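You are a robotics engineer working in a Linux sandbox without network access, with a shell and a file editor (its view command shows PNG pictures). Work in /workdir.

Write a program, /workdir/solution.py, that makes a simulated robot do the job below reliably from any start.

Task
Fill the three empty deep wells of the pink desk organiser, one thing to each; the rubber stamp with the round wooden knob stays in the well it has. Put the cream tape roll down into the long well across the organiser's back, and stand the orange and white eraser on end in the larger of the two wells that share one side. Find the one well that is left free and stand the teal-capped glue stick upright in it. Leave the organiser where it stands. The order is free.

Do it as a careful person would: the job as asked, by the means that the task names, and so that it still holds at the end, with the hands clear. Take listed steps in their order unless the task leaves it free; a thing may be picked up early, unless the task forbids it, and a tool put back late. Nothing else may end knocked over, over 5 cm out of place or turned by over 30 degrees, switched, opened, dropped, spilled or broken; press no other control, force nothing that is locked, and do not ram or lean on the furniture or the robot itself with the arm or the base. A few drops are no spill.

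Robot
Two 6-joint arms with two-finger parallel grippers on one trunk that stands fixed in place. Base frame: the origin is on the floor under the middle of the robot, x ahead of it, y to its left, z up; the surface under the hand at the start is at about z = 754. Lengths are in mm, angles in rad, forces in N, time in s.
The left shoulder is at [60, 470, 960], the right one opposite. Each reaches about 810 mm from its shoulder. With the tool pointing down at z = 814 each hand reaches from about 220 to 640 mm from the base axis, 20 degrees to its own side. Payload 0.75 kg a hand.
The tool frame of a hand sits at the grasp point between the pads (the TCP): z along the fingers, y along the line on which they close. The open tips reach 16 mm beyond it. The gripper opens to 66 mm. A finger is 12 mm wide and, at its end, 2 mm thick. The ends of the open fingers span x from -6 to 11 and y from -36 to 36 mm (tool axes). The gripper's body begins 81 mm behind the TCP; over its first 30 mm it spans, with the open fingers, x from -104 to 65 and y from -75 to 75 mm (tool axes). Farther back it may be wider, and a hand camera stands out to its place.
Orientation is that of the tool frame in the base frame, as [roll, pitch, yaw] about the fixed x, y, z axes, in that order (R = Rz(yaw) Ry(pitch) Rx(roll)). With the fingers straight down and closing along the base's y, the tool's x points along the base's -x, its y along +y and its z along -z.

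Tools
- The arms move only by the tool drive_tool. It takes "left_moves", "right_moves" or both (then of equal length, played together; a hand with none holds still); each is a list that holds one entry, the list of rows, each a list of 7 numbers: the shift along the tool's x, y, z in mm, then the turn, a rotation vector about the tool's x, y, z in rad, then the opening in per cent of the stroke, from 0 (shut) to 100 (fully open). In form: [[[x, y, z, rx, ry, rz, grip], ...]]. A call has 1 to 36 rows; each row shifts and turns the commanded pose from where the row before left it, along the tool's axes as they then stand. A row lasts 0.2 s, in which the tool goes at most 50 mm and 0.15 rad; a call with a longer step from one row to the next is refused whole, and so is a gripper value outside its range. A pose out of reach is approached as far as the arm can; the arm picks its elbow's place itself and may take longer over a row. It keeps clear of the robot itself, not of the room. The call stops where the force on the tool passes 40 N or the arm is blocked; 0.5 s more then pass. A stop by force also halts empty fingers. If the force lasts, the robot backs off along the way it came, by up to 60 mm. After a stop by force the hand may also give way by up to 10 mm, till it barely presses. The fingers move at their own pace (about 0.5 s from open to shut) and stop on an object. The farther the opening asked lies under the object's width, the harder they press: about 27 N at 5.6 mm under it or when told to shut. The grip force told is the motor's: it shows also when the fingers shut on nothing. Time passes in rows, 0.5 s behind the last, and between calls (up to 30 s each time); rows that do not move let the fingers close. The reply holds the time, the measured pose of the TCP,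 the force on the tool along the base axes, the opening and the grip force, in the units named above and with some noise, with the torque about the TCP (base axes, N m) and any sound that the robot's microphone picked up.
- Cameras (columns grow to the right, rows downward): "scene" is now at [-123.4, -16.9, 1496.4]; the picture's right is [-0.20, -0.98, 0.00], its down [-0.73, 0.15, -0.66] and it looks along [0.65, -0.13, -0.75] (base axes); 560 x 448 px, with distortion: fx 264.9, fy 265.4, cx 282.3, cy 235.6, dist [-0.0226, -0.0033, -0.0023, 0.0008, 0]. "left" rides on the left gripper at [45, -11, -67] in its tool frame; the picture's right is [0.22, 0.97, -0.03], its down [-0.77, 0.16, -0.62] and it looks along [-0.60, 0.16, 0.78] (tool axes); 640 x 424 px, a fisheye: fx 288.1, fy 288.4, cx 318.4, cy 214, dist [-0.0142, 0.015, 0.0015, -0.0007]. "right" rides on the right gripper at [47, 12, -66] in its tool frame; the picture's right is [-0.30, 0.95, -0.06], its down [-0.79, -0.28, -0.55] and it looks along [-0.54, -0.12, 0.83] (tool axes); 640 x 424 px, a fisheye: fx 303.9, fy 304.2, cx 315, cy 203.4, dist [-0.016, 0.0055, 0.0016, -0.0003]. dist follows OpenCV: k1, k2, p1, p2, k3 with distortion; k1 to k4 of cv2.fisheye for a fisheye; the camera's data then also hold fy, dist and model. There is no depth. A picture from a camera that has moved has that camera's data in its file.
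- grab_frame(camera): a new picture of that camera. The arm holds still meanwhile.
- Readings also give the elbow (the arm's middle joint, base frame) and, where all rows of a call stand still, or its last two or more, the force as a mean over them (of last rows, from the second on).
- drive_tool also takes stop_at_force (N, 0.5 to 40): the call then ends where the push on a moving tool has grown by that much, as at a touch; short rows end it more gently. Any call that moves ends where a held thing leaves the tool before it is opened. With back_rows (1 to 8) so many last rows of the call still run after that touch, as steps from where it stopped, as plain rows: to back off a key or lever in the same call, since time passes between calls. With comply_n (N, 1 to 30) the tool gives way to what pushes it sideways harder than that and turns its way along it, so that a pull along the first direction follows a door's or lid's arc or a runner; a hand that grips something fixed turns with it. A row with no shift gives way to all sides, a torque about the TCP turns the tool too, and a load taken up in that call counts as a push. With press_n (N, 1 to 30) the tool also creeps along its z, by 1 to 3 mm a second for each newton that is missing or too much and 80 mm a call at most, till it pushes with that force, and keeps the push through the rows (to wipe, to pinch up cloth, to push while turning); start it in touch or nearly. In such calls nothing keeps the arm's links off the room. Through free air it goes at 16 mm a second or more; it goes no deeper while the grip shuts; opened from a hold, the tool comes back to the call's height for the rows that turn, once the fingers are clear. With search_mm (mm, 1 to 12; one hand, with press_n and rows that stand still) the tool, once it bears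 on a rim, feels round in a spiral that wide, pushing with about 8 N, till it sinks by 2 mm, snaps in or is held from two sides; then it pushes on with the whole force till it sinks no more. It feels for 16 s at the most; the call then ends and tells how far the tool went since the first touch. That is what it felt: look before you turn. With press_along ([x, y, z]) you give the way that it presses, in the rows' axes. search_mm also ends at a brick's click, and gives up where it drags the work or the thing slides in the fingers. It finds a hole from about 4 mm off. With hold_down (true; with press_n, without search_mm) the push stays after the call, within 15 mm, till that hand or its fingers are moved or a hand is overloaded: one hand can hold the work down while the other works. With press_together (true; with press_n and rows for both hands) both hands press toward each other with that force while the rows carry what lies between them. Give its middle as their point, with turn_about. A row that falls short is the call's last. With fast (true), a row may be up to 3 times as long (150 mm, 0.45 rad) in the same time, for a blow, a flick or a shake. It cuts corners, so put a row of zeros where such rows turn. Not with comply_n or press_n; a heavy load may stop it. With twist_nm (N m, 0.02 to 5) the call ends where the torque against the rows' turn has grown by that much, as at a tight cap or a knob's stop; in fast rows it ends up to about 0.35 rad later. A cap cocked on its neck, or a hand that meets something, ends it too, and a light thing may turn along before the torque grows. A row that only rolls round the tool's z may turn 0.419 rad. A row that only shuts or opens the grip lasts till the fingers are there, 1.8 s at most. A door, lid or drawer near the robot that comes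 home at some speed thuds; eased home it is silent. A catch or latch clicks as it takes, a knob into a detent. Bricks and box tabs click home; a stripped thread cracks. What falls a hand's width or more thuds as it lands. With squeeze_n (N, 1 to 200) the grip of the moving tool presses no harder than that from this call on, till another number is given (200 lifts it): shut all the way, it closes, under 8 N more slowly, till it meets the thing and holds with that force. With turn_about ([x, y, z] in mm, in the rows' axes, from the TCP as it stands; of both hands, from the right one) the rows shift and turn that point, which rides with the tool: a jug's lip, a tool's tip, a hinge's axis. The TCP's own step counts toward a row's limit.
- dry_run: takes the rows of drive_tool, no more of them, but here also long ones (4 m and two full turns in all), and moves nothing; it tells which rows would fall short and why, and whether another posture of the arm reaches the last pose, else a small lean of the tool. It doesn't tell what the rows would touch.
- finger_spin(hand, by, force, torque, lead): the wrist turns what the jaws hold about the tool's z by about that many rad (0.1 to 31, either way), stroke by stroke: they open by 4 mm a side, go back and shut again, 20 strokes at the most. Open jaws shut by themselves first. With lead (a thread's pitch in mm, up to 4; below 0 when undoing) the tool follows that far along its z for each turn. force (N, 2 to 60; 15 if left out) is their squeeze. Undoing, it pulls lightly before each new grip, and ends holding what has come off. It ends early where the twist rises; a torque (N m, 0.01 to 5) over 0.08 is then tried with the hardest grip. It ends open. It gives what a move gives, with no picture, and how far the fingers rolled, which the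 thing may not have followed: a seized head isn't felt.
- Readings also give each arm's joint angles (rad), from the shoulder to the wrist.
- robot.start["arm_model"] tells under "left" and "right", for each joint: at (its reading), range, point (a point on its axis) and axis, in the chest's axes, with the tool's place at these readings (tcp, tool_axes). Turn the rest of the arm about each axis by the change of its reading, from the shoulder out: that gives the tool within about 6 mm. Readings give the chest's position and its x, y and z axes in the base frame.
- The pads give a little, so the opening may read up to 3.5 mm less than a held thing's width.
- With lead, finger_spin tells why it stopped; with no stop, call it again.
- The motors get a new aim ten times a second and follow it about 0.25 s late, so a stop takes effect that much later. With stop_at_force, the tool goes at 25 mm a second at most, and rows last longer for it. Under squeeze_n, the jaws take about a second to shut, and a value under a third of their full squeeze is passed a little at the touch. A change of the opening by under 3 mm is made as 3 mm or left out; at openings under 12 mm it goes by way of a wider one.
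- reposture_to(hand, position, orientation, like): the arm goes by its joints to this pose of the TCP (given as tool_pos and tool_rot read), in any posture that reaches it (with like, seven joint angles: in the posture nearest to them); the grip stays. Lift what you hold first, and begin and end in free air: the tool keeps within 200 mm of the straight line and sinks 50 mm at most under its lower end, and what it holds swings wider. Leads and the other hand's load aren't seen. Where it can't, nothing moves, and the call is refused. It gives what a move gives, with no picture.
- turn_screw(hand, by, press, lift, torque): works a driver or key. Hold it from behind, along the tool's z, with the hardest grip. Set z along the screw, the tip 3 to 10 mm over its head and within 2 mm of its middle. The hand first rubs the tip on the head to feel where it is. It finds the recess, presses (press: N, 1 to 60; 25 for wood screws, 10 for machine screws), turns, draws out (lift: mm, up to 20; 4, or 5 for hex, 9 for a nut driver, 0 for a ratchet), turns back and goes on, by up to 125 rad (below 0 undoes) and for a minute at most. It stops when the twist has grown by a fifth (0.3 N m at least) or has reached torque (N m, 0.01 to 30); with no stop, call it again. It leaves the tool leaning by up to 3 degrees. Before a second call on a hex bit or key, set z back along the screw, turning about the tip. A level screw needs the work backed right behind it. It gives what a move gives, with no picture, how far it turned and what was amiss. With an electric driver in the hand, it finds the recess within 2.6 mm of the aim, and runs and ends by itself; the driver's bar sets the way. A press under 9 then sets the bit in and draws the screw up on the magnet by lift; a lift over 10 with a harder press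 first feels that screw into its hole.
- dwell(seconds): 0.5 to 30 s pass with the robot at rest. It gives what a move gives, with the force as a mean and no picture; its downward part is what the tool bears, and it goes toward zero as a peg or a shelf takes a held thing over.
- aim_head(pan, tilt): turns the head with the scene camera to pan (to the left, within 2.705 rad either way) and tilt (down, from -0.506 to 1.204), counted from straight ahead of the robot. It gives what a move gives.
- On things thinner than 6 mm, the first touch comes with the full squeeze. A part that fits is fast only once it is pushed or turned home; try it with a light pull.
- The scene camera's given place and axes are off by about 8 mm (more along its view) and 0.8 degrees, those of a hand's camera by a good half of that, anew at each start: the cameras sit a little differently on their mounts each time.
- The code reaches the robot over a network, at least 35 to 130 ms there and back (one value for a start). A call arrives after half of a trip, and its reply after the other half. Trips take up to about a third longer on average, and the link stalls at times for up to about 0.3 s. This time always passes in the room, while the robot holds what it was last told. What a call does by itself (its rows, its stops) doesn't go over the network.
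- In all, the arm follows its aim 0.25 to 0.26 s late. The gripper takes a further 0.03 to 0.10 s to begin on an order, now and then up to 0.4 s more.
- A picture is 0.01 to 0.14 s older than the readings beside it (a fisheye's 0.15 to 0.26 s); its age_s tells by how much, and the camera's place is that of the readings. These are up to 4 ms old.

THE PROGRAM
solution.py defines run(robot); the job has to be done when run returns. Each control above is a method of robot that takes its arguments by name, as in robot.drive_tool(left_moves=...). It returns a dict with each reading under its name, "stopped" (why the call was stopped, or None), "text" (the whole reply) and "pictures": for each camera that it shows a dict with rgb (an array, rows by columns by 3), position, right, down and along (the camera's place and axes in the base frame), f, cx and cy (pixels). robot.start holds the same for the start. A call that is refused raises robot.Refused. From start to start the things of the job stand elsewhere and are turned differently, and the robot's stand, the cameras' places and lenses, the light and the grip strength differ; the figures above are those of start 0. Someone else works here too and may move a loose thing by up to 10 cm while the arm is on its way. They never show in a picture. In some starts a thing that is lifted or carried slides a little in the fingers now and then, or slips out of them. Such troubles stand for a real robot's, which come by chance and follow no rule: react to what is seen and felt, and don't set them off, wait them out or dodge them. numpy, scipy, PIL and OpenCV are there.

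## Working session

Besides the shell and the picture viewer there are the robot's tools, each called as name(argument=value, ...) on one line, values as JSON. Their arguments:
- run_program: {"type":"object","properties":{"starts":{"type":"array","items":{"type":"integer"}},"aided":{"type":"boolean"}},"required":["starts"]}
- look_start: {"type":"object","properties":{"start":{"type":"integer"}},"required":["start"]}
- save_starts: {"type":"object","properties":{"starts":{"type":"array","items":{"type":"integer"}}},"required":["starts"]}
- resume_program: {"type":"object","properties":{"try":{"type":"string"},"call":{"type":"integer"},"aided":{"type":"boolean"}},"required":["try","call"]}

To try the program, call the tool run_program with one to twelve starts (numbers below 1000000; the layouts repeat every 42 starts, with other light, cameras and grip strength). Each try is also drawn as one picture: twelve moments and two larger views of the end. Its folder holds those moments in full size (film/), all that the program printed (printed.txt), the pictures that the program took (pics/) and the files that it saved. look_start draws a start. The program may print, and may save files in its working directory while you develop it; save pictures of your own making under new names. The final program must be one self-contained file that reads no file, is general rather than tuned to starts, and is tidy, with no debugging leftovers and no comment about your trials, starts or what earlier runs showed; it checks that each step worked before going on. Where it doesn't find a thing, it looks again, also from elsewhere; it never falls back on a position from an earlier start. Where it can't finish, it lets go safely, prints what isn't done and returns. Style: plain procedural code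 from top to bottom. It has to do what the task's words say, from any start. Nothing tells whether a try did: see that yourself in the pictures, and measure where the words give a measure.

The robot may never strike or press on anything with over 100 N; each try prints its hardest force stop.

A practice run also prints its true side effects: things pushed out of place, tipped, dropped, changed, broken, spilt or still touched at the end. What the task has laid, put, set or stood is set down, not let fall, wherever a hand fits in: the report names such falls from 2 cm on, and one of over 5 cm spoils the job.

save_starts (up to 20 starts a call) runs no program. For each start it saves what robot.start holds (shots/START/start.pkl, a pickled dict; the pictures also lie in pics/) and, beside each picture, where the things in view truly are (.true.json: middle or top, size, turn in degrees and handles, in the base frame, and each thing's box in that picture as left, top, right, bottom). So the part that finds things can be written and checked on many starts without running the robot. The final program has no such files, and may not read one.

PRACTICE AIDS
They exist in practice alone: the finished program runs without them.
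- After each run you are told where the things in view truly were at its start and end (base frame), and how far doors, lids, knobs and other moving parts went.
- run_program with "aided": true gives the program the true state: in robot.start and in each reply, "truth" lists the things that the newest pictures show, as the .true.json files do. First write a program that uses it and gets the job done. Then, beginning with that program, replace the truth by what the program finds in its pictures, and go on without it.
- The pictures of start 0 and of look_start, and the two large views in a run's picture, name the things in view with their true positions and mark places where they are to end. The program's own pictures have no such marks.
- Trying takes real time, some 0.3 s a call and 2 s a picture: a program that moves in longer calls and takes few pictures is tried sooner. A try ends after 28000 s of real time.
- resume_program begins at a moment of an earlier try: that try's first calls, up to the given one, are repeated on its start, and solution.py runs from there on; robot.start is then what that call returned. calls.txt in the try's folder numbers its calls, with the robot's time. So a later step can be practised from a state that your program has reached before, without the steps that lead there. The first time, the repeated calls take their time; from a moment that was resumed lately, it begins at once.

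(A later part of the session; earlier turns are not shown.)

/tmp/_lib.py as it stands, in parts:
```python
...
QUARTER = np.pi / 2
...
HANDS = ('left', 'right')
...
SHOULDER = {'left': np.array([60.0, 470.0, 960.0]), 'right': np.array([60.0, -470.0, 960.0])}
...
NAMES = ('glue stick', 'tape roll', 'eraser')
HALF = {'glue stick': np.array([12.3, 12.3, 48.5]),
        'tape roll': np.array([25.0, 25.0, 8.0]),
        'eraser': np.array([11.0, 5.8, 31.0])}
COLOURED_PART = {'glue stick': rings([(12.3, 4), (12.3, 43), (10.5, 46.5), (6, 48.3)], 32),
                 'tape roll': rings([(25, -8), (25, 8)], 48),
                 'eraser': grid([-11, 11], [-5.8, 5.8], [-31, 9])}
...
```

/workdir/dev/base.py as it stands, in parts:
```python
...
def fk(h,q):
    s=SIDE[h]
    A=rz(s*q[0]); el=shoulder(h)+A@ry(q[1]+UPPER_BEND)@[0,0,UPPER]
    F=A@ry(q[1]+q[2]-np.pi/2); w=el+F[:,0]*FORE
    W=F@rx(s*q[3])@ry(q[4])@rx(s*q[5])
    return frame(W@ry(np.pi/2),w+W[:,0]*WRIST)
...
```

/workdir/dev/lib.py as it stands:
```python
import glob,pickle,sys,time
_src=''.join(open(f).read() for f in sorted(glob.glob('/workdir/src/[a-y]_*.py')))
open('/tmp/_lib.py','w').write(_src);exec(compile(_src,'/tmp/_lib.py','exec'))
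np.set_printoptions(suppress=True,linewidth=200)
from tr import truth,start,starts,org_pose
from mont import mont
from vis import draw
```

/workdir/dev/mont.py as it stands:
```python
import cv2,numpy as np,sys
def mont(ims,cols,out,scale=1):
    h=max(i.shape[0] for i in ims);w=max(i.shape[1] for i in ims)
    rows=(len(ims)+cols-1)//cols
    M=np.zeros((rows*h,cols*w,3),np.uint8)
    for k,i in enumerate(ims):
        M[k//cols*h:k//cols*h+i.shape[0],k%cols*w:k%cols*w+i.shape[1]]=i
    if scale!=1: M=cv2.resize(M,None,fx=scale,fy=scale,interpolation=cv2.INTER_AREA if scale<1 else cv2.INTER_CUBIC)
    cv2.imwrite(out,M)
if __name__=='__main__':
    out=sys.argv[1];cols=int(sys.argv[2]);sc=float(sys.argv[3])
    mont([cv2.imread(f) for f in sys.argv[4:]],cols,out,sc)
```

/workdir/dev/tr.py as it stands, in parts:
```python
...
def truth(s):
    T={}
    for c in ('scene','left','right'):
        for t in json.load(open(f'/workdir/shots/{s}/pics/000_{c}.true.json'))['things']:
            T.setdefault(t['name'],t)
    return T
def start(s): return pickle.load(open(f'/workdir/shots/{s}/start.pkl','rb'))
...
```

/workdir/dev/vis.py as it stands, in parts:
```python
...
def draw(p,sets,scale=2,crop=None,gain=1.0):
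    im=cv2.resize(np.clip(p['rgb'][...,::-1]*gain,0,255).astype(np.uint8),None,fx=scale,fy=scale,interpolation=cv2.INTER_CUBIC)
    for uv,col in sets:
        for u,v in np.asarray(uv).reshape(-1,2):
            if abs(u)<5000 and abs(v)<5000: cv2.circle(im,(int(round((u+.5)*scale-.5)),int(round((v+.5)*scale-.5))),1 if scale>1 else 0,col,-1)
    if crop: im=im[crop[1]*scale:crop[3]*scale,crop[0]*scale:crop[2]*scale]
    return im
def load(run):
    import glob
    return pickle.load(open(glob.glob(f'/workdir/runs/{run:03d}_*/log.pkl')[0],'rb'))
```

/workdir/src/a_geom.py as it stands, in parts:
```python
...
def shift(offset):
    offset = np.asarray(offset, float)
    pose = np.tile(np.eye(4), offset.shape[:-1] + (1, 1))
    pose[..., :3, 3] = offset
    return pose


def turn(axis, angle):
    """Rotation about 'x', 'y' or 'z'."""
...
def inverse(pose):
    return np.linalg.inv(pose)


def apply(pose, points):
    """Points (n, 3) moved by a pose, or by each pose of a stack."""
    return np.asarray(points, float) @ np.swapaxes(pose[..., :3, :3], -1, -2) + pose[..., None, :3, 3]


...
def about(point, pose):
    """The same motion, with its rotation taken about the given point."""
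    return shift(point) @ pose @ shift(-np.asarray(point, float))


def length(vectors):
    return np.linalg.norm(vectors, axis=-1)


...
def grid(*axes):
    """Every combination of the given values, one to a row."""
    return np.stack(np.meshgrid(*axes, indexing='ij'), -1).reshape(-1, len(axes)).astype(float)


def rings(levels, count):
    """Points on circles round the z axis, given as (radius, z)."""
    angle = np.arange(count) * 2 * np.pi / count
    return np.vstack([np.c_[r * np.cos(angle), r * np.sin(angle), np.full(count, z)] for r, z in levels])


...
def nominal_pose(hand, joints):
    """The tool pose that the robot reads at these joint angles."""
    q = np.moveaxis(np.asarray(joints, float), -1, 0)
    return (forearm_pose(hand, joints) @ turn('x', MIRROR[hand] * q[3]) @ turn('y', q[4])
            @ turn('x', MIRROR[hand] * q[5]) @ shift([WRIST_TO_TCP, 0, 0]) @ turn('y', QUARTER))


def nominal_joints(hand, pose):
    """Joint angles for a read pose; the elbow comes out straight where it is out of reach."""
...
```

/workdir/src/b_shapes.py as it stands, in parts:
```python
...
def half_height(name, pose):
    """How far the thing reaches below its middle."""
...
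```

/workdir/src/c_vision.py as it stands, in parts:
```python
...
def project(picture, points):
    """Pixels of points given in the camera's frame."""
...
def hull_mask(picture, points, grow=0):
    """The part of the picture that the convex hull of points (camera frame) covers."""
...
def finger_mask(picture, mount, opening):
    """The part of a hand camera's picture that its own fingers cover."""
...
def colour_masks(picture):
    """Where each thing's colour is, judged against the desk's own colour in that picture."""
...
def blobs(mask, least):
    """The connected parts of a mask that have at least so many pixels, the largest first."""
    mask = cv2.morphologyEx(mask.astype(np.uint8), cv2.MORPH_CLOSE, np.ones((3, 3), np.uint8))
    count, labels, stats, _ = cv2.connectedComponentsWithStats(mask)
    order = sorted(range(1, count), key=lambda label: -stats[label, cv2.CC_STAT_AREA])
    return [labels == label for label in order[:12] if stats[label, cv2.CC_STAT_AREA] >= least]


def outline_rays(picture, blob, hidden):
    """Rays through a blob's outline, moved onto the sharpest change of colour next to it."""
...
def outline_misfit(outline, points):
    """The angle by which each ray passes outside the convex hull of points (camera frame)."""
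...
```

View /workdir/start0/pics/000_scene.png

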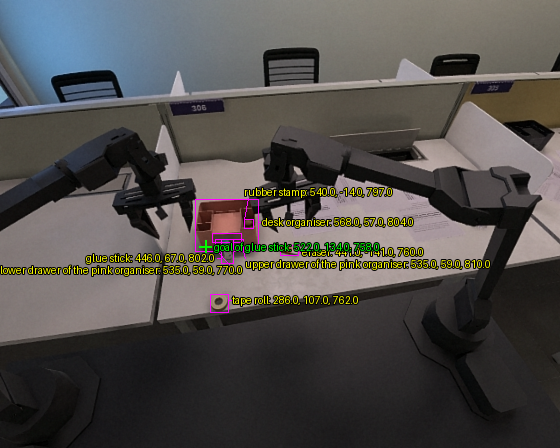

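```bash
cd /workdir && cat dev/calfit.py && python3 dev/tr.py | head -50 && cat shots/0/pics/000_scene.true.json | head -c 3000; ls runs runs/008_*
```

```text
from vis import *
np.set_printoptions(suppress=True,linewidth=200)
C=pickle.load(open('cal.pkl','rb'))
def load_t(h,q):
    def U(q):
        T=fk(h,q);w=T[:3,3]-T[:3,2]*WRIST;el=UPPER*np.cos(q[1]+UPPER_BEND)+960
        return 9.81e-3*(0.8*(960+.7*(el-960))+0.75*(el+w[2])/2+0.9*(w[2]+T[2,2]*95))
    return np.array([(U(q+1e-4*e)-U(q))/1e-4 for e in np.eye(6)])
def model(h,q,x,r,use):
    t=load_t(h,q)
    d=x[0:6]+x[6:12]*t+x[12:18]*np.tanh(t/0.1)+x[18:24]*q+x[36:42]*np.sin(q)+x[42:48]*np.cos(q)
    B=frame(p=shoulder(h))
    return B@twist(x[24:30]*[100,100,100,1,1,1])@inv(B)@fk(h,q+d)@twist(x[30:36]*[100,100,100,1,1,1])
sets={'off':[*range(6),24,25,26],'off+mount':[*range(6),24,25,26,*range(30,35)],'off+sag':[*range(6),24,25,26,7,8,9,10],'off+sag+base':[*range(6),24,25,26,27,28,7,8,9,10],
 'off+sag+play':[*range(6),24,25,26,7,8,9,10,15,16],'off+sag+play+mount':[*range(6),24,25,26,7,8,9,10,15,16,*range(30,35)],'all':[*range(6),24,25,26,27,28,7,8,9,10,15,16,*range(18,24),*range(30,35)]}
for c in C:
    h=c['h'];Q=[ik(h,r['cam']@inv(c['M0'])) for r in c['rec']];Tr=[c['O']@inv(r['T'])@inv(c['M']) for r in c['rec']]
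    E=np.array([untwist(inv(r['read'])@t) for r,t in zip(c['rec'],Tr)])
    print(c['s'],h,'raw mm',np.linalg.norm(E[:,:3],axis=1).mean().round(1),'deg',np.degrees(np.linalg.norm(E[:,3:],axis=1)).mean().round(2),end=' ')
    for name,use in sets.items():
        def f(y):
            x=np.zeros(48);x[use]=y
            return np.r_[np.concatenate([untwist(inv(model(h,q,x,r,use)@frame(p=[0,0,80]))@t@frame(p=[0,0,80]))*[1,1,1,200,200,200] for q,r,t in zip(Q,c['rec'],Tr)]),y*10]
        s=least_squares(f,np.zeros(len(use)));r=s.fun[:-len(use)].reshape(-1,6)
        print('|',name,np.sqrt((r[:,:3]**2).sum(1).mean()).round(2),np.degrees(np.sqrt((r[:,3:]**2).sum(1).mean())/200).round(2),end=' ')
        if name=='off+sag+play+mount': keep=s.x
    print('\n    ',(keep*1000).round())
0 [568, 57] -95 754 T [286, 107] [-25, -285] G [446, 67] [1, -122] E [441, -141] [208, -109]
1 [506, 173] -80 756 T [352, 74] [71, -169] G [320, 284] [-142, -164] E [443, -49] [208, -101]
2 [545, 10] -97 742 T [384, 68] [-38, -167] G [330, 84] [-47, -222] E [400, -180] [206, -121]
3 [600, 146] -66 744 T [335, -47] [69, -321] G [374, 73] [-25, -236] E [455, -220] [275, -281]
4 [534, 129] -84 753 T [361, 162] [-51, -169] G [423, 140] [-23, -109] E [296, -10] [113, -251]
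5 [507, 18] -89 754 T [379, 10] [6, -128] G [273, 142] [-128, -232] E [311, -190] [205, -200]
6 [451, -6] -83 743 T [273, -115] [86, -190] G [250, 206] [-235, -174] E [382, -200] [184, -92]
7 [591, 85] -66 746 T [462, 17] [10, -146] G [364, 172] [-172, -172] E [349, -139] [106, -312]
8 [460, 32] -79 757 T [271, 117] [-120, -169] G [319, 47] [-42, -136] E [265, -85] [78, -214]
9 [673, 151] -62 752 T [507, 26] [32, -205] G [526, 195] [-108, -109] E [557, -225] [278, -279]
10 [556, -37] -83 746 T [335, -92] [28, -226] G [274, -20] [-51, -278] E [349, -314] [250, -239]
11 [536, 23] -74 743 T [313, -34] [-7, -230] G [387, 32] [-50, -141] E [414, -67] [53, -142]
12 [601, 52] -104 743 T [279, -37] [164, -291] G [284, 77] [52, -314] E [287, -167] [288, -252]
13 [548, -2] -84 745 T [422, -14] [-1, -127] G [307, 112] [-139, -228] E [397, -161] [142, -167]
14 [508, 368] -59 758 T [430, 211] [94, -148] G [346, 265] [5, -192] E [479, -24] [321, -227]
15 [542, -37] -85 751 T [307, -15] [-42, -232] G [385, 238] [-288, -132] E [382, -214] [162, -175]
16 [537, 69] -91 750 T [260, 60] [14, -277] G [440, 198] [-127, -99] E [378, -191] [263, -154]
17 [418, 106] -66 744 T [233, 14] [9, -206] G [319, 260] [-181, -28] E [257, -80] [104, -223]
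18 [454, 60] -99 748 T [311, 135] [-52, -153] G [220, 96] [1, -237] E [263, -166] [253, -153]
19 [494, -58] -97 745 T [215, -32] [8, -280] G [292, 68] [-100, -216] E [260, -213] [182, -213]
20 [494, 134] -67 754 T [357, 62] [13, -154] G [316, 183] [-115, -145] E [339, -53] [112, -216]
21 [529, 43] -108 749 T [336, -15] [115, -166] G [408, 62] [19, -121] E [390, -106] [185, -86]
22 [120, 1000] 9 760 T [167, 748] [7, -256] G [111, 812] [-38, -184] E [429, 774] [270, -272]
23 [538, -59] -88 746 T [343, 50] [-116, -191] G [405, 187] [-250, -124] E [232, -235] [165, -312]
24 no org {'tape roll': [218.0, 711.0, 766.0], 'glue stick': [116.0, 796.0, 807.0], 'pink organiser small well': None, 'eraser': [351.0, 718.0, 764.0], 'pink organiser square well': None}
25 [538, 98] -106 745 T [285, 160] [10, -260] G [382, 113] [29, -154] E [336, -102] [248, -139]
26 [480, 22] -91 756 T [273, 15] [11, -207] G [296, 173] [-148, -187] E [325, -40] [65, -154]
27 [590, -107] -108 742 T [460, -96] [30, -127] G [301, 70] [-79, -330] E [374, -167] [124, -187]
28 [532, 34] -109 741 T [399, 114] [-32, -152] G [407, 224] [-139, -180] E [384, -178] [249, -71]
29 [546, 60] -100 745 T [282, 97] [9, -266] G [304, 177] [-73, -259] E [365, -181] [269, -136]
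30 [460, 44] -70 743 T [348, -112] [108, -159] G [240, 31] [-63, -211] E [327, -187] [172, -204]
31 [527, 7] -113 742 T [349, -79] [149, -130] G [266, 104] [13, -278] E [435, -137] [168, -28]
32 [511, 178] -85 757 T [313, 11] [149, -212] G [245, 255] [-100, -258] E [401, 60] [108, -120]
33 [501, -41] -91 740 T [358, -72] [33, -142] G [348, 192] [-230, -157] E [269, -100] [63, -231]
34 [470, 132] -96 757 T [319, 185] [-37, -156] G [396, 265] [-125, -87] E [265, 49] [104, -195]
35 [506, -16] -108 741 T [274, 102] [-41, -257] G [238, 201] [-124, -322] E [318, -195] [228, -123]
36 [504, 15] -76 741 T [386, -13] [-1, -121] G [439, 196] [-191, -19] E [326, -267] [231, -241]
37 [517, 142] -91 752 T [393, 70] [74, -123] G [408, 260] [-116, -111] E [254, -129] [276, -258]
38 [531, 58] -113 749 T [370, 65] [56, -151] G [253, 132] [41, -285] E [237, -13] [180, -243]
39 [413, 65] -107 759 T [239, -11] [124, -144] G [263, 165] [-52, -173] E [278, -155] [250, -65]
40 [498, 105] -101 743 T [308, -14] [153, -164] G [329, 153] [-15, -175] E [288, -177] [317, -152]
41 [585, -14] -98 754 T [460, -53] [56, -118] G [332, 119] [-96, -269] E [410, -148] [157, -155]
42 [568, 56] -95 754 T [286, 107] [-26, -285] G [446, 67] [0, -122] E [441, -141] [207, -109]
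43 [506, 173] -80 756 T [352, 74] [71, -169] G [320, 284] [-142, -164] E [443, -49] [208, -101]
44 [545, 11] -97 742 T [384, 68] [-37, -167] G [330, 84] [-46, -222] E [400, -180] [207, -121]
84 [568, 56] -95 754 T [286, 107] [-26, -285] G [446, 67] [0, -122] E [441, -141] [207, -109]
85 [506, 173] -80 756 T [352, 74] [71, -169] G [320, 284] [-142, -164] E [443, -49] [208, -101]
1000 [470, 132] -96 757 T [319, 185] [-37, -156] G [396, 265] [-125, -87] E [265, 49] [104, -195]
1001 [506, -16] -108 741 T [274, 102] [-41, -257] G [238, 200] [-123, -322] E [318, -195] [228, -123]
1002 [504, 15] -76 741 T [386, -13] [-1, -121] G [439, 196] [-191, -19] E [326, -267] [231, -241]
{"time_s": 0.0, "things": [{"name": "tape roll", "centre": [286.0, 107.0, 762.0], "size": [50.0, 50.0, 16.0], "yaw": 156.0, "tilt": 0, "foot_top_z": [754.0, 770.0], "box": [210, 294, 228, 312]}, {"name": "glue stick", "centre": [446.0, 67.0, 802.0], "size": [25.0, 24.0, 97.0], "yaw": -37.0, "tilt": 0, "foot_top_z": [754.0, 851.0], "box": [221, 239, 233, 263]}, {"name": "pink organiser small well", "top": [522.0, 134.0, 758.0], "size": [45.0, 36.0], "yaw": -95.0}, {"name": "eraser", "centre": [441.0, -141.0, 760.0], "size": [62.0, 22.0, 12.0], "yaw": -117.0, "tilt": 0, "foot_top_z": [754.0, 765.0], "box": [280, 245, 298, 255]}, {"name": "upper drawer of the pink organiser", "centre": [535.0, 59.0, 810.0], "handles": [[495.0, 63.0, 806.0]], "moves": "slides", "axis": [-1.0, 0.09, 0.0], "now": 0.0, "shut_open": [0.0, 72.0], "box": [212, 233, 241, 242]}, {"name": "lower drawer of the pink organiser", "centre": [535.0, 59.0, 770.0], "handles": [[495.0, 63.0, 766.0]], "moves": "slides", "axis": [-1.0, 0.09, 0.0], "now": 0.0, "shut_open": [0.0, 72.0], "box": [215, 239, 243, 249]}, {"name": "desk organiser", "centre":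 [568.0, 57.0, 804.0], "size": [200.0, 148.0, 100.0], "yaw": -95.0, "tilt": 0, "foot_top_z": [754.0, 854.0], "box": [195, 199, 258, 251]}, {"name": "rubber stamp", "centre": [540.0, -14.0, 797.0], "size": [62.0, 32.0, 78.0], "yaw": -5.0, "tilt": 0, "foot_top_z": [758.0, 836.0], "handles": [[540.0, -14.0, 819.0]], "box": [244, 219, 253, 228]}]}runs:
004_start1
005_start1
006_start1
007_start1
008_start26
008_start6
008_start8

runs/008_start26:
calls.txt
film
film.png
log.pkl
pics
printed.txt
solution.py

runs/008_start6:
calls.txt
film
film.png
log.pkl
pics
printed.txt
solution.py

runs/008_start8:
calls.txt
film
film.png
log.pkl
pics
printed.txt
solution.py
```

```bash
cd /workdir/dev && cat > t.py <<'E'
from lib import *
import base
q=np.random.default_rng(0).uniform([-1,-.5,.5,-1,.3,-3],[1,1,2.5,1,2,3],(5,6))
for h in HANDS:
    print(np.abs(nominal_pose(h,q)-np.array([base.fk(h,x) for x in q])).max(), np.abs(nominal_joints(h,nominal_pose(h,q))-q).max())
import glob
for f in sorted(glob.glob('../runs/00[78]_*/log.pkl')):
    L=pickle.load(open(f,'rb'))
    for h in HANDS:
        M=[(nominal_joints(h,e[2]),np.delete(e[3][h+'_joint angles'],2)) for e in L if e[0]=='move' and e[1]==h]
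        C=np.array([m[0] for m in M]);R=np.array([m[1] for m in M])
        if len(C)<8: continue
        d=np.diff(C,axis=0);lag=(R-C)[1:]*1000
        rad=length((nominal_pose(h,R[1:])@shift([0,0,-130]))[:,:2,3]-SHOULDER[h][:2])/500
        s=f[8:20]+h[0]
        for j in range(6):
            ok=np.abs(d[:,j])>0.06;sg=np.sign(d[ok,j])
            A=np.c_[np.ones(ok.sum()),sg] if j!=1 else np.c_[np.ones(ok.sum()),rad[ok],sg,sg*rad[ok]]
            x=np.linalg.lstsq(A,lag[ok,j],rcond=None)[0]
            s+=f' | {x.round(1)} r{np.std(A@x-lag[ok,j]):.1f}'
        print(s)
E
python3 t.py; head -c 1500 ../runs/008_start6/calls.txt
```

```text
2.2737367544323206e-13 2.9976021664879227e-15
2.2737367544323206e-13 2.9976021664879227e-15
007_start1/ll | [0. 0.] rnan | [0.7 0.8 0.7 0.8] r0.0 | [0. 0.] rnan | [0. 0.] rnan | [-376.2 -376.2] r0.0 | [ 139.3 1196.8] r2874.7
008_start26/l | [ 1.1 -0.5] r3.1 | [-38.   52.2 -21.1   2.5] r4.6 | [-5.2 -0.2] r8.1 | [ 0.2 -1.9] r3.2 | [ 4.5 -1.5] r5.6 | [-0.2 -4. ] r3.3
008_start26/r | [-1.4 -2.3] r2.3 | [-65.8  76.6 -46.5  25.8] r2.8 | [-4.5 -5.3] r8.1 | [ 4.5 -1.2] r4.0 | [ 7.2 -3.4] r5.1 | [-2.3 -3.3] r4.6
008_start6/ll | [-1.9 -0.4] r5.4 | [-38.8  51.8 -19.9   4.4] r8.3 | [-6.4  2. ] r17.1 | [1.4 0.4] r4.5 | [ 4.5 -1.2] r7.9 | [-2.  -1.3] r7.6
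008_start6/lr | [-2.3 -1.2] r3.5 | [-30.7  43.   -9.9 -10. ] r4.1 | [ 0.8 -4. ] r4.9 | [-1.4  0.3] r3.4 | [ 4.9 -2.1] r3.6 | [-5.  -3.1] r7.4
008_start8/ll | [ 0.4 -3. ] r3.2 | [  6.8  11.1  23.4 -39.8] r5.3 | [-11.4   0.7] r10.3 | [ 0.3 -3.4] r4.4 | [ 6.8 -1.8] r6.4 | [-0.  -2.1] r4.6
008_start8/lr | [-1.1 -2.7] r2.2 | [-19.3  29.7 -16.6  -3.4] r3.2 | [-2.8 -4.2] r6.1 | [ 2.4 -2.9] r4.4 | [ 5.5 -3.2] r4.3 | [-3.4 -1.5] r4.8
1 2.6 s drive_tool
2 4.5 s drive_tool
3 4.6 s grab_frame
4 8.3 s drive_tool
5 8.4 s grab_frame
6 13.9 s drive_tool
7 14.0 s grab_frame
8 15.2 s drive_tool
9 16.3 s drive_tool
10 16.4 s grab_frame
11 22.7 s drive_tool
12 22.8 s grab_frame
13 26.7 s drive_tool
14 26.8 s grab_frame
15 28.5 s drive_tool
16 28.6 s grab_frame
17 29.7 s drive_tool
18 30.9 s drive_tool
19 30.9 s grab_frame
20 36.3 s drive_tool
21 36.3 s grab_frame
22 42.7 s drive_tool
23 42.8 s grab_frame
24 49.1 s drive_tool
25 49.2 s grab_frame
26 50.4 s drive_tool
27 51.5 s drive_tool
28 51.5 s grab_frame
29 54.9 s drive_tool
30 55.0 s grab_frame
31 62.5 s drive_tool
32 62.6 s grab_frame
33 69.0 s drive_tool
34 69.0 s grab_frame
35 70.2 s drive_tool
36 71.3 s drive_tool
37 71.4 s grab_frame
38 76.1 s drive_tool
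39 76.2 s grab_frame
40 83.2 s drive_tool
41 83.2 s grab_frame
42 86.2 s drive_tool
43 86.2 s grab_frame
44 87.4 s drive_tool
45 88.5 s drive_tool
46 88.6 s grab_frame
47 91.9 s drive_tool
48 92.0 s grab_frame
49 94.7 s drive_tool
50 94.8 s grab_frame
51 97.1 s drive_tool
52 97.2 s grab_frame
53 98.3 s drive_tool
54 99.5 s drive_tool
55 99.5 s grab_frame
56 101.5 s drive_tool
57 104.7 s drive_tool
58 108.2 s drive_tool
59 108.2 s grab_frame
60 112.0 s drive_tool
61 112.0 s grab_frame
62 116.6 s drive_tool
63 116.7 s grab_frame
64 117.8 s drive_tool
65 119.0 s drive_tool
66 119.0 s grab_frame
67 126.2 s drive_tool
68 126.2 s grab_frame
69 132.2 s drive_tool
70 132.3 s grab_frame
71 134.6 s drive_tool
72 134.
numpy/_core/_methods.py:222: RuntimeWarning: Degrees of freedom <= 0 for slice
  ret = _var(a, axis=axis, dtype=dtype, out=out, ddof=ddof,
numpy/_core/_methods.py:180: RuntimeWarning: invalid value encountered in divide
  arrmean = um.true_divide(arrmean, div, out=arrmean,
numpy/_core/_methods.py:214: RuntimeWarning: invalid value encountered in scalar divide
  ret = ret.dtype.type(ret / rcount)
```

```bash
cd /workdir/dev && python3 - <<'E'
from lib import *
for s in (0,14,22,24,27):
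    d=start(s);print(s,d['head pan, tilt'],d['left_joint angles'],d['right_joint angles'],d['left_tool_pos'],d['right_tool_pos'],d['pictures']['scene']['position'])
print(d.keys()); print(d['pictures']['scene'].keys())
print(nominal_pose('left',[0.3,-0.5,1.8,0,1.75,0.3]).round(2))
ims=[cv2.imread(f'../shots/{s}/pics/000_scene.png') for s in (1,14,22,24,17,36)]
mont(ims,3,'m1.png')
E
```

```text
0 [-0.199, 0.846] [0.881, 0.171, 0.0, 1.33, 0.002, 1.649, 0.88] [1.047, 0.234, 0.0, 1.216, 0.003, 1.703, 1.045] [318.8, 155.4, 1066.4] [270.9, -103.6, 1074.5] [-123.4  -16.9 1496.4]
14 [0.295, 0.796] [0.058, -0.138, 0.0, 1.703, 0.0, 1.59, 0.056] [1.117, 0.726, 0.0, 0.513, 0.0, 1.916, 1.115] [375.0, 451.8, 1067.2] [290.4, 1.1, 1042.4] [-122.7   25.7 1500.6]
22 [1.084, 0.581] [-1.548, 0.019, 0.0, 1.482, 0.0, 1.653, -1.546] [0.002, -0.07, 0.0, 1.731, 0.002, 1.489, -0.002] [68.3, 831.9, 1080.0] [395.6, -469.3, 1036.3] [-160.8   87.2 1520.2]
24 [1.321, 0.607] [0.297, -0.288, 0.0, 1.63, 0.002, 1.81, 0.295] [0.0, -0.068, 0.0, 1.73, -0.002, 1.491, 0.002] [310.5, 393.3, 1132.6] [395.5, -470.6, 1036.4] [-183.    93.8 1518.1]
27 [0.094, 0.876] [0.902, 0.279, 0.0, 1.306, 0.0, 1.569, 0.901] [0.874, 0.131, 0.0, 1.276, 0.0, 1.745, 0.873] [331.2, 126.6, 1028.1] [311.6, -169.3, 1098.8] [-123.9    7.9 1493.7]
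dict_keys(['stopped', 'text', 'time_s', 'left_tool_pos', 'left_tool_rot', 'left_force', 'left_torque', 'left_grip_width', 'left_grasp_force', 'left_joint angles', 'left_elbow', 'right_tool_pos', 'right_tool_rot', 'right_force', 'right_torque', 'right_grip_width', 'right_grasp_force', 'right_joint angles', 'right_elbow', 'chest position', 'chest axes', 'head pan, tilt', 'pictures', 'arm_model'])
dict_keys(['position', 'right', 'down', 'along', 'f', 'cx', 'cy', 'fy', 'dist', 'model', 'age_s', 'rgb'])
[[  -1.      0.      0.09  266.15]
 [  -0.      1.     -0.03  406.23]
 [  -0.09   -0.03   -1.   1133.17]
 [   0.      0.      0.      1.  ]]
```

View /workdir/dev/m1.png

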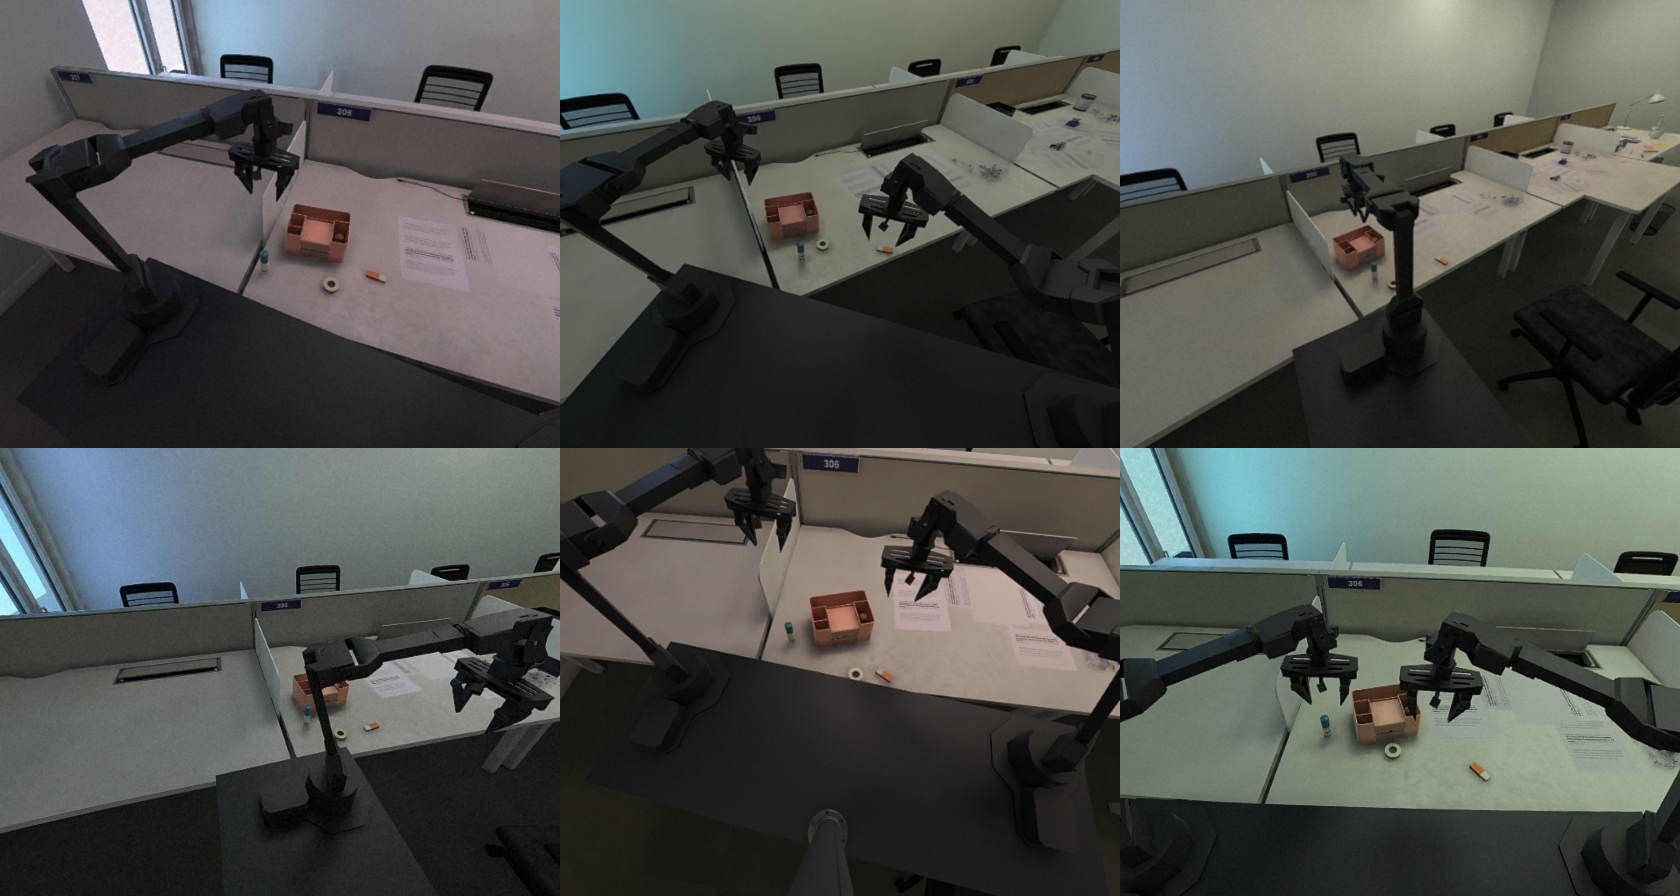

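```bash
cd /workdir
cd dev && cat > t.py <<'E'
from lib import *
V=pickle.load(open('views.pkl','rb'))
import collections
ORG=np.vstack([rings([(14.4,0),(14.4,100)],16)+[x,y,0] for x in (-85.6,85.6) for y in (-59.6,59.6)])
def shape(name,d):
    if name=='glue stick': return rings([(d[0],d[1]),(d[2],d[3]),(d[4],48.5)],48)
    if name=='tape roll': return rings([(d[0],-8),(d[0],d[1])],64)
    return grid([-d[0],d[0]],[-5.8,d[1]],[d[2],d[2]+d[3]])
D0={'glue stick':[12.3,4,12.3,44,9],'tape roll':[25,8],'eraser':[11,5.8,-31,40]}
for name in NAMES:
  for s in (1,6,8,26):
    t=truth(s)[name];best=None
    for flip in ((0,np.pi) if name=='eraser' else (0,)):
        P=shift(t['centre'])@turn('z',np.radians(t['yaw'])+flip)
        if name=='eraser': P=P@turn('z',QUARTER)@turn('x',QUARTER)
        obs=[]
        for v in V:
            if v['s']!=s: continue
            P[2,3]=v['O'][2,3]+half_height(name,P)
            p=v['p'];C=inverse(v['cam']);X=apply(C@P,COLOURED_PART[name]);uv=project(p,X)
            if (uv<12).any() or (uv>[628,412]).any() or length(X.mean(0))>480: continue
            if 'hid' not in v: v['hid']=finger_mask(p,v['M'],66)|hull_mask(p,apply(C@v['O'],grid([-100,100],[-74,74],[0,100])),3);v['m']=colour_masks(p)
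            hm=hull_mask(p,apply(C@P,grid(*[[-h,h] for h in HALF[name]])),4)
            if (hm&v['hid']).any(): continue
            m=v['m'][name]|(v['m']['organiser'] if name=='eraser' else False)
            b=blobs(m&hm,60)
            if b: obs.append((p,C,outline_rays(p,b[0],v['hid'])))
        if len(obs)<3: continue
        def f(x):
            Q=shift([x[0],x[1],0])@about(P[:3,3],turn('z',x[2]/30))@P
            return np.r_[np.concatenate([outline_misfit(o,apply(C@Q,shape(name,x[3:])))*p['f'] for p,C,o in obs]),x[:3]*0.3]
        r=least_squares(f,np.r_[0,0,0,D0[name]],loss='soft_l1',f_scale=0.5)
        sc=abs(r.x[5]+31) if name=='eraser' else 0
        if best is None or sc<best[0]: best=(sc,len(obs),r.x.round(2),np.median(np.abs(r.fun)).round(2),flip)
    print(name,s,best and best[1:])
E
python3 t.py
```

```text
glue stick 1 (3, array([-0.22,  1.27, -0.65, 11.78, 12.32, 12.11, 47.04, 11.2 ]), np.float64(0.19), 0)
glue stick 6 (15, array([ 0.04,  1.55,  3.14, 11.8 , 11.84, 12.14, 47.26, 10.85]), np.float64(0.26), 0)
glue stick 8 (17, array([-0.84,  0.07,  0.33, 11.56, 11.78, 12.35, 46.75, 11.32]), np.float64(0.22), 0)
glue stick 26 (19, array([ 0.21,  1.31,  0.56, 11.7 , 11.37, 12.39, 47.3 ,  8.03]), np.float64(0.23), 0)
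tape roll 1 (5, array([-0.96, -0.4 , -1.36, 23.86,  7.77]), np.float64(0.69), 0)
tape roll 6 (14, array([-1.79, -0.22, -0.95, 24.28,  8.37]), np.float64(0.51), 0)
tape roll 8 (18, array([-1.6 ,  0.16, -0.67, 23.89,  9.19]), np.float64(0.64), 0)
tape roll 26 (14, array([-1.58,  0.89,  0.36, 24.52,  9.01]), np.float64(0.41), 0)
eraser 1 (5, array([ -0.44,   0.02,  -0.56,  10.41,   5.76, -24.35,  32.11]), np.float64(0.35), 0)
eraser 6 (15, array([ -0.94,  -0.45,  -0.01,  10.89,   6.28, -28.75,  29.93]), np.float64(0.36), 0)
eraser 8 (14, array([ -0.61,   0.01,  -0.04,  10.64,   7.49, -29.18,  35.01]), np.float64(0.48), 0)
eraser 26 (31, array([  0.01,   0.11,   0.12,  10.5 ,   7.25, -27.95,  36.27]), np.float64(0.44), 0)
```

```bash
cd /workdir/dev && python3 - <<'E'
from lib import *
from vis import load
L=load(5)
ims=[e[3]['rgb'][...,::-1] for e in L if e[0]=='pic' and e[2]=='obj']
print(len(ims))
mont(ims[:9],3,'m1.png',0.85)
E
```

```text
6
```

View /workdir/dev/m1.png

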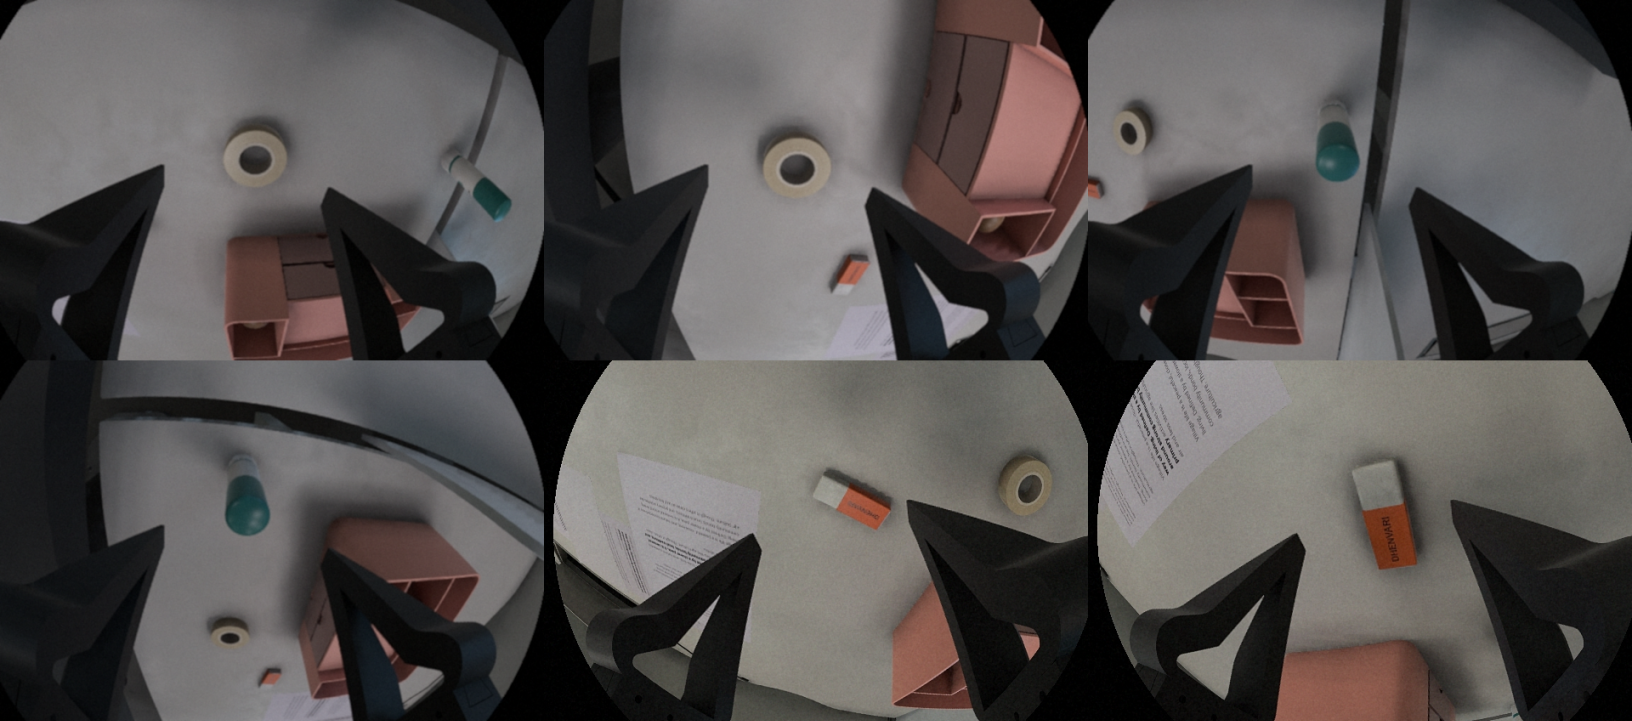

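```bash
cd /workdir/dev && cat > t.py <<'E'
from lib import *
from vis import load
V=pickle.load(open('views.pkl','rb'))
ims=[]
name='eraser'
for v in V:
    t=truth(v['s'])[name]
    P=shift(t['centre'])@turn('z',np.radians(t['yaw']))@turn('z',QUARTER)@turn('x',QUARTER)
    P[2,3]=v['O'][2,3]+half_height(name,P)
    p=v['p'];C=inverse(v['cam']);X=apply(C@P,grid([-11,11],[-5.8,5.8],[-31,7,31]));uv=project(p,X);c=uv.mean(0).astype(int)
    if (c<45).any() or (c>[595,379]).any() or length(X.mean(0))>400: continue
    if (hull_mask(p,X)&(finger_mask(p,v['M'],66)|hull_mask(p,apply(C@v['O'],grid([-100,100],[-74,74],[0,100])),3))).any(): continue
    ims.append((length(X.mean(0)),draw(p,[(uv,(0,255,0))],4,[c[0]-40,c[1]-40,c[0]+40,c[1]+40],1.4)))
ims.sort(key=lambda a:a[0]);print([int(a[0]) for a in ims])
mont([a[1] for a in ims[:15]],5,'m1.png')
E
python3 t.py
```

```text
[259, 268, 271, 288, 293, 303, 304, 308, 308, 325, 326, 333, 335, 342, 342, 350, 351, 354, 359, 360, 360, 361, 362, 367, 369, 371, 377, 381, 384, 384, 387, 387, 389, 390, 390, 391, 394, 395, 396, 397]
```

View /workdir/dev/m1.png

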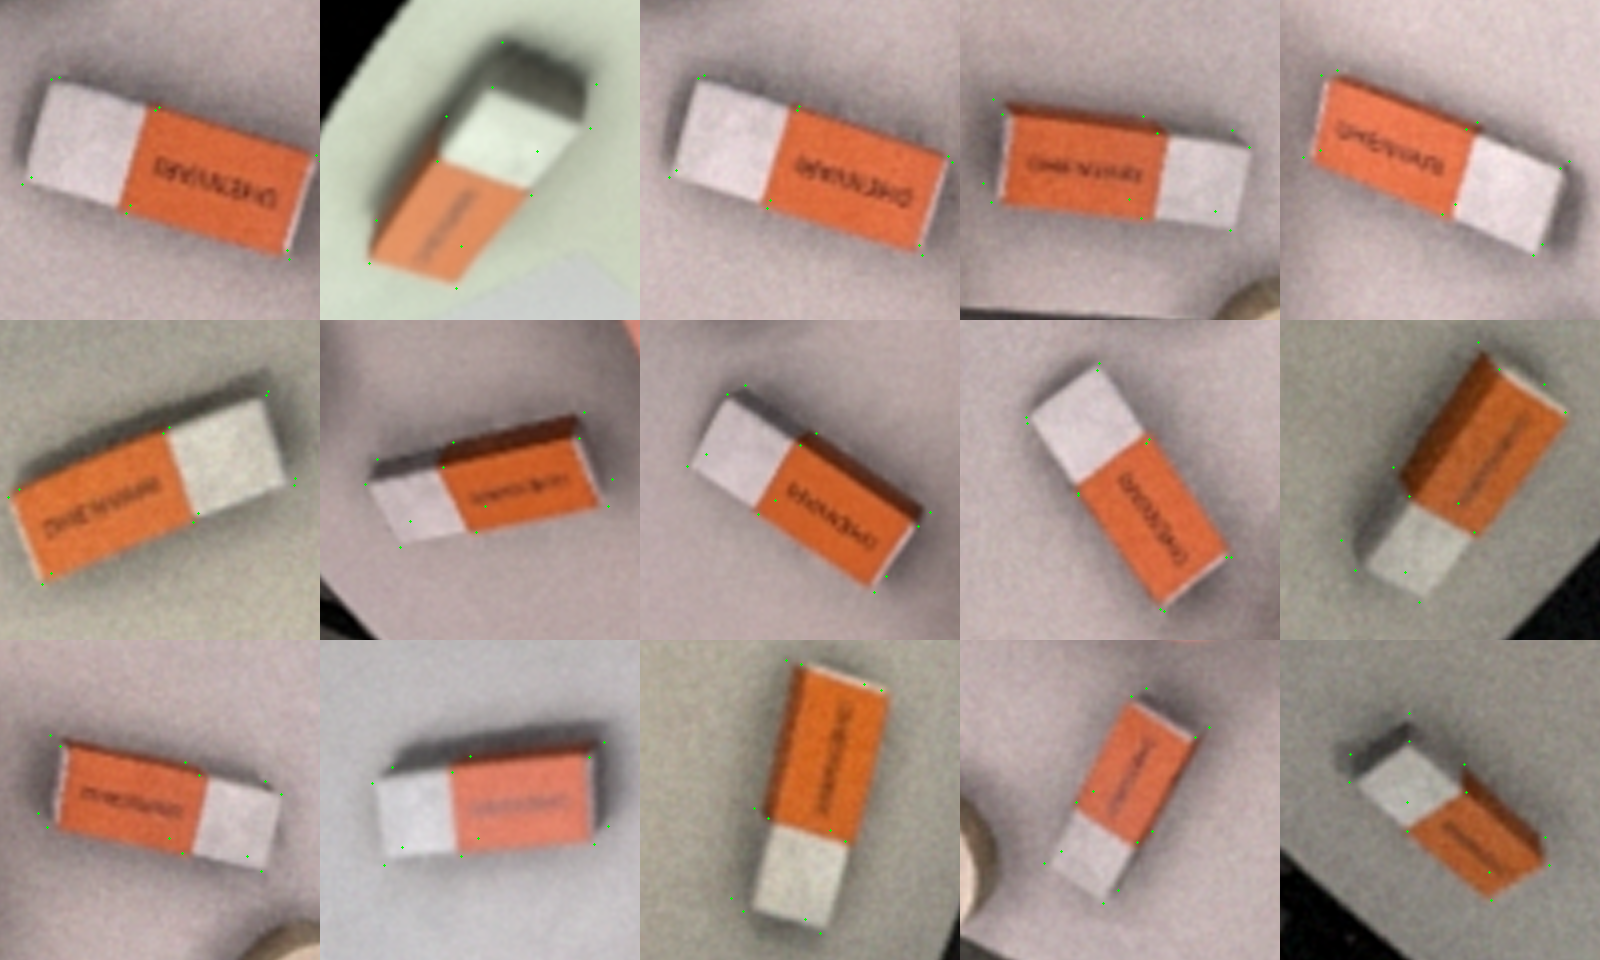

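```bash
cd /workdir/dev && cat > t.py <<'E'
from lib import *
V=pickle.load(open('views.pkl','rb'))
def shape(name,d):
    if name=='tape roll': return [rings([(d[0],-8),(d[0],d[1])],64),rings([(d[0],d[1])],64)]
    return [grid([s*d[0]],[-5.8,d[1]],[d[2],d[2]+d[3]]) for s in (-1,1)]+[grid([-d[0],d[0]],[d[1]],[d[2],d[2]+d[3]])]
def mis(name,o,T,d):
    cam=inverse(T)[:3,3];R=[]
    for pts in shape(name,d):
        n=pts[0]*(np.ptp(pts,axis=0)==0)
        if n@(cam-pts[0])>=0: R.append(outline_misfit(o,apply(T,pts)))
    R=np.array(R);return R[np.abs(R).argmin(0),np.arange(len(o))]
D0={'tape roll':[25,8],'eraser':[11,5.8,-29.7,38.4]}
for name in D0:
  for s in (1,6,8,26):
    t=truth(s)[name];best=None
    for flip in (0,):
        P=shift(t['centre'])@turn('z',np.radians(t['yaw'])+flip)
        if name=='eraser': P=P@turn('z',QUARTER)@turn('x',QUARTER)
        obs=[]
        for v in V:
            if v['s']!=s: continue
            P[2,3]=v['O'][2,3]+half_height(name,P)
            p=v['p'];C=inverse(v['cam']);X=apply(C@P,COLOURED_PART[name]);uv=project(p,X)
            if (uv<12).any() or (uv>[628,412]).any() or length(X.mean(0))>480: continue
            if 'hid' not in v: v['hid']=finger_mask(p,v['M'],66)|hull_mask(p,apply(C@v['O'],grid([-100,100],[-74,74],[0,100])),3);v['m']=colour_masks(p)
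            hm=hull_mask(p,apply(C@P,grid(*[[-h,h] for h in HALF[name]])),4)
            if (hm&v['hid']).any(): continue
            m=v['m'][name]|(v['m']['organiser'] if name=='eraser' else False)
            b=blobs(m&hm,60)
            if b: obs.append((p,C,outline_rays(p,b[0],v['hid'])))
        if len(obs)<3: continue
        def f(x):
            Q=shift([x[0],x[1],0])@about(P[:3,3],turn('z',x[2]/30))@P
            return np.r_[np.concatenate([mis(name,o,C@Q,x[3:])*p['f'] for p,C,o in obs]),x[:3]*0.3]
        r=least_squares(f,np.r_[0,0,0,D0[name]],loss='soft_l1',f_scale=0.5)
        print(name,s,len(obs),r.x.round(2),np.median(np.abs(r.fun)).round(2))
E
python3 t.py
```

```text
tape roll 1 5 [-0.62  0.05 -0.53 24.98  6.19] 0.31
tape roll 6 14 [-1.5  -0.34 -0.14 24.92  7.3 ] 0.26
tape roll 8 18 [-1.42  0.22  1.1  24.47  8.59] 0.5
tape roll 26 14 [-1.41  0.85  0.36 24.84  8.16] 0.27
eraser 1 5 [ -0.41   0.01  -0.47  10.47   5.38 -29.93  37.93] 0.25
eraser 6 15 [ -1.14  -0.53   0.1   11.24   5.68 -29.16  37.07] 0.2
eraser 8 14 [ -0.87  -0.    -0.02  10.99   6.16 -29.82  37.35] 0.26
eraser 26 31 [  0.03   0.27  -0.09  11.1    5.79 -28.61  37.52] 0.19
```

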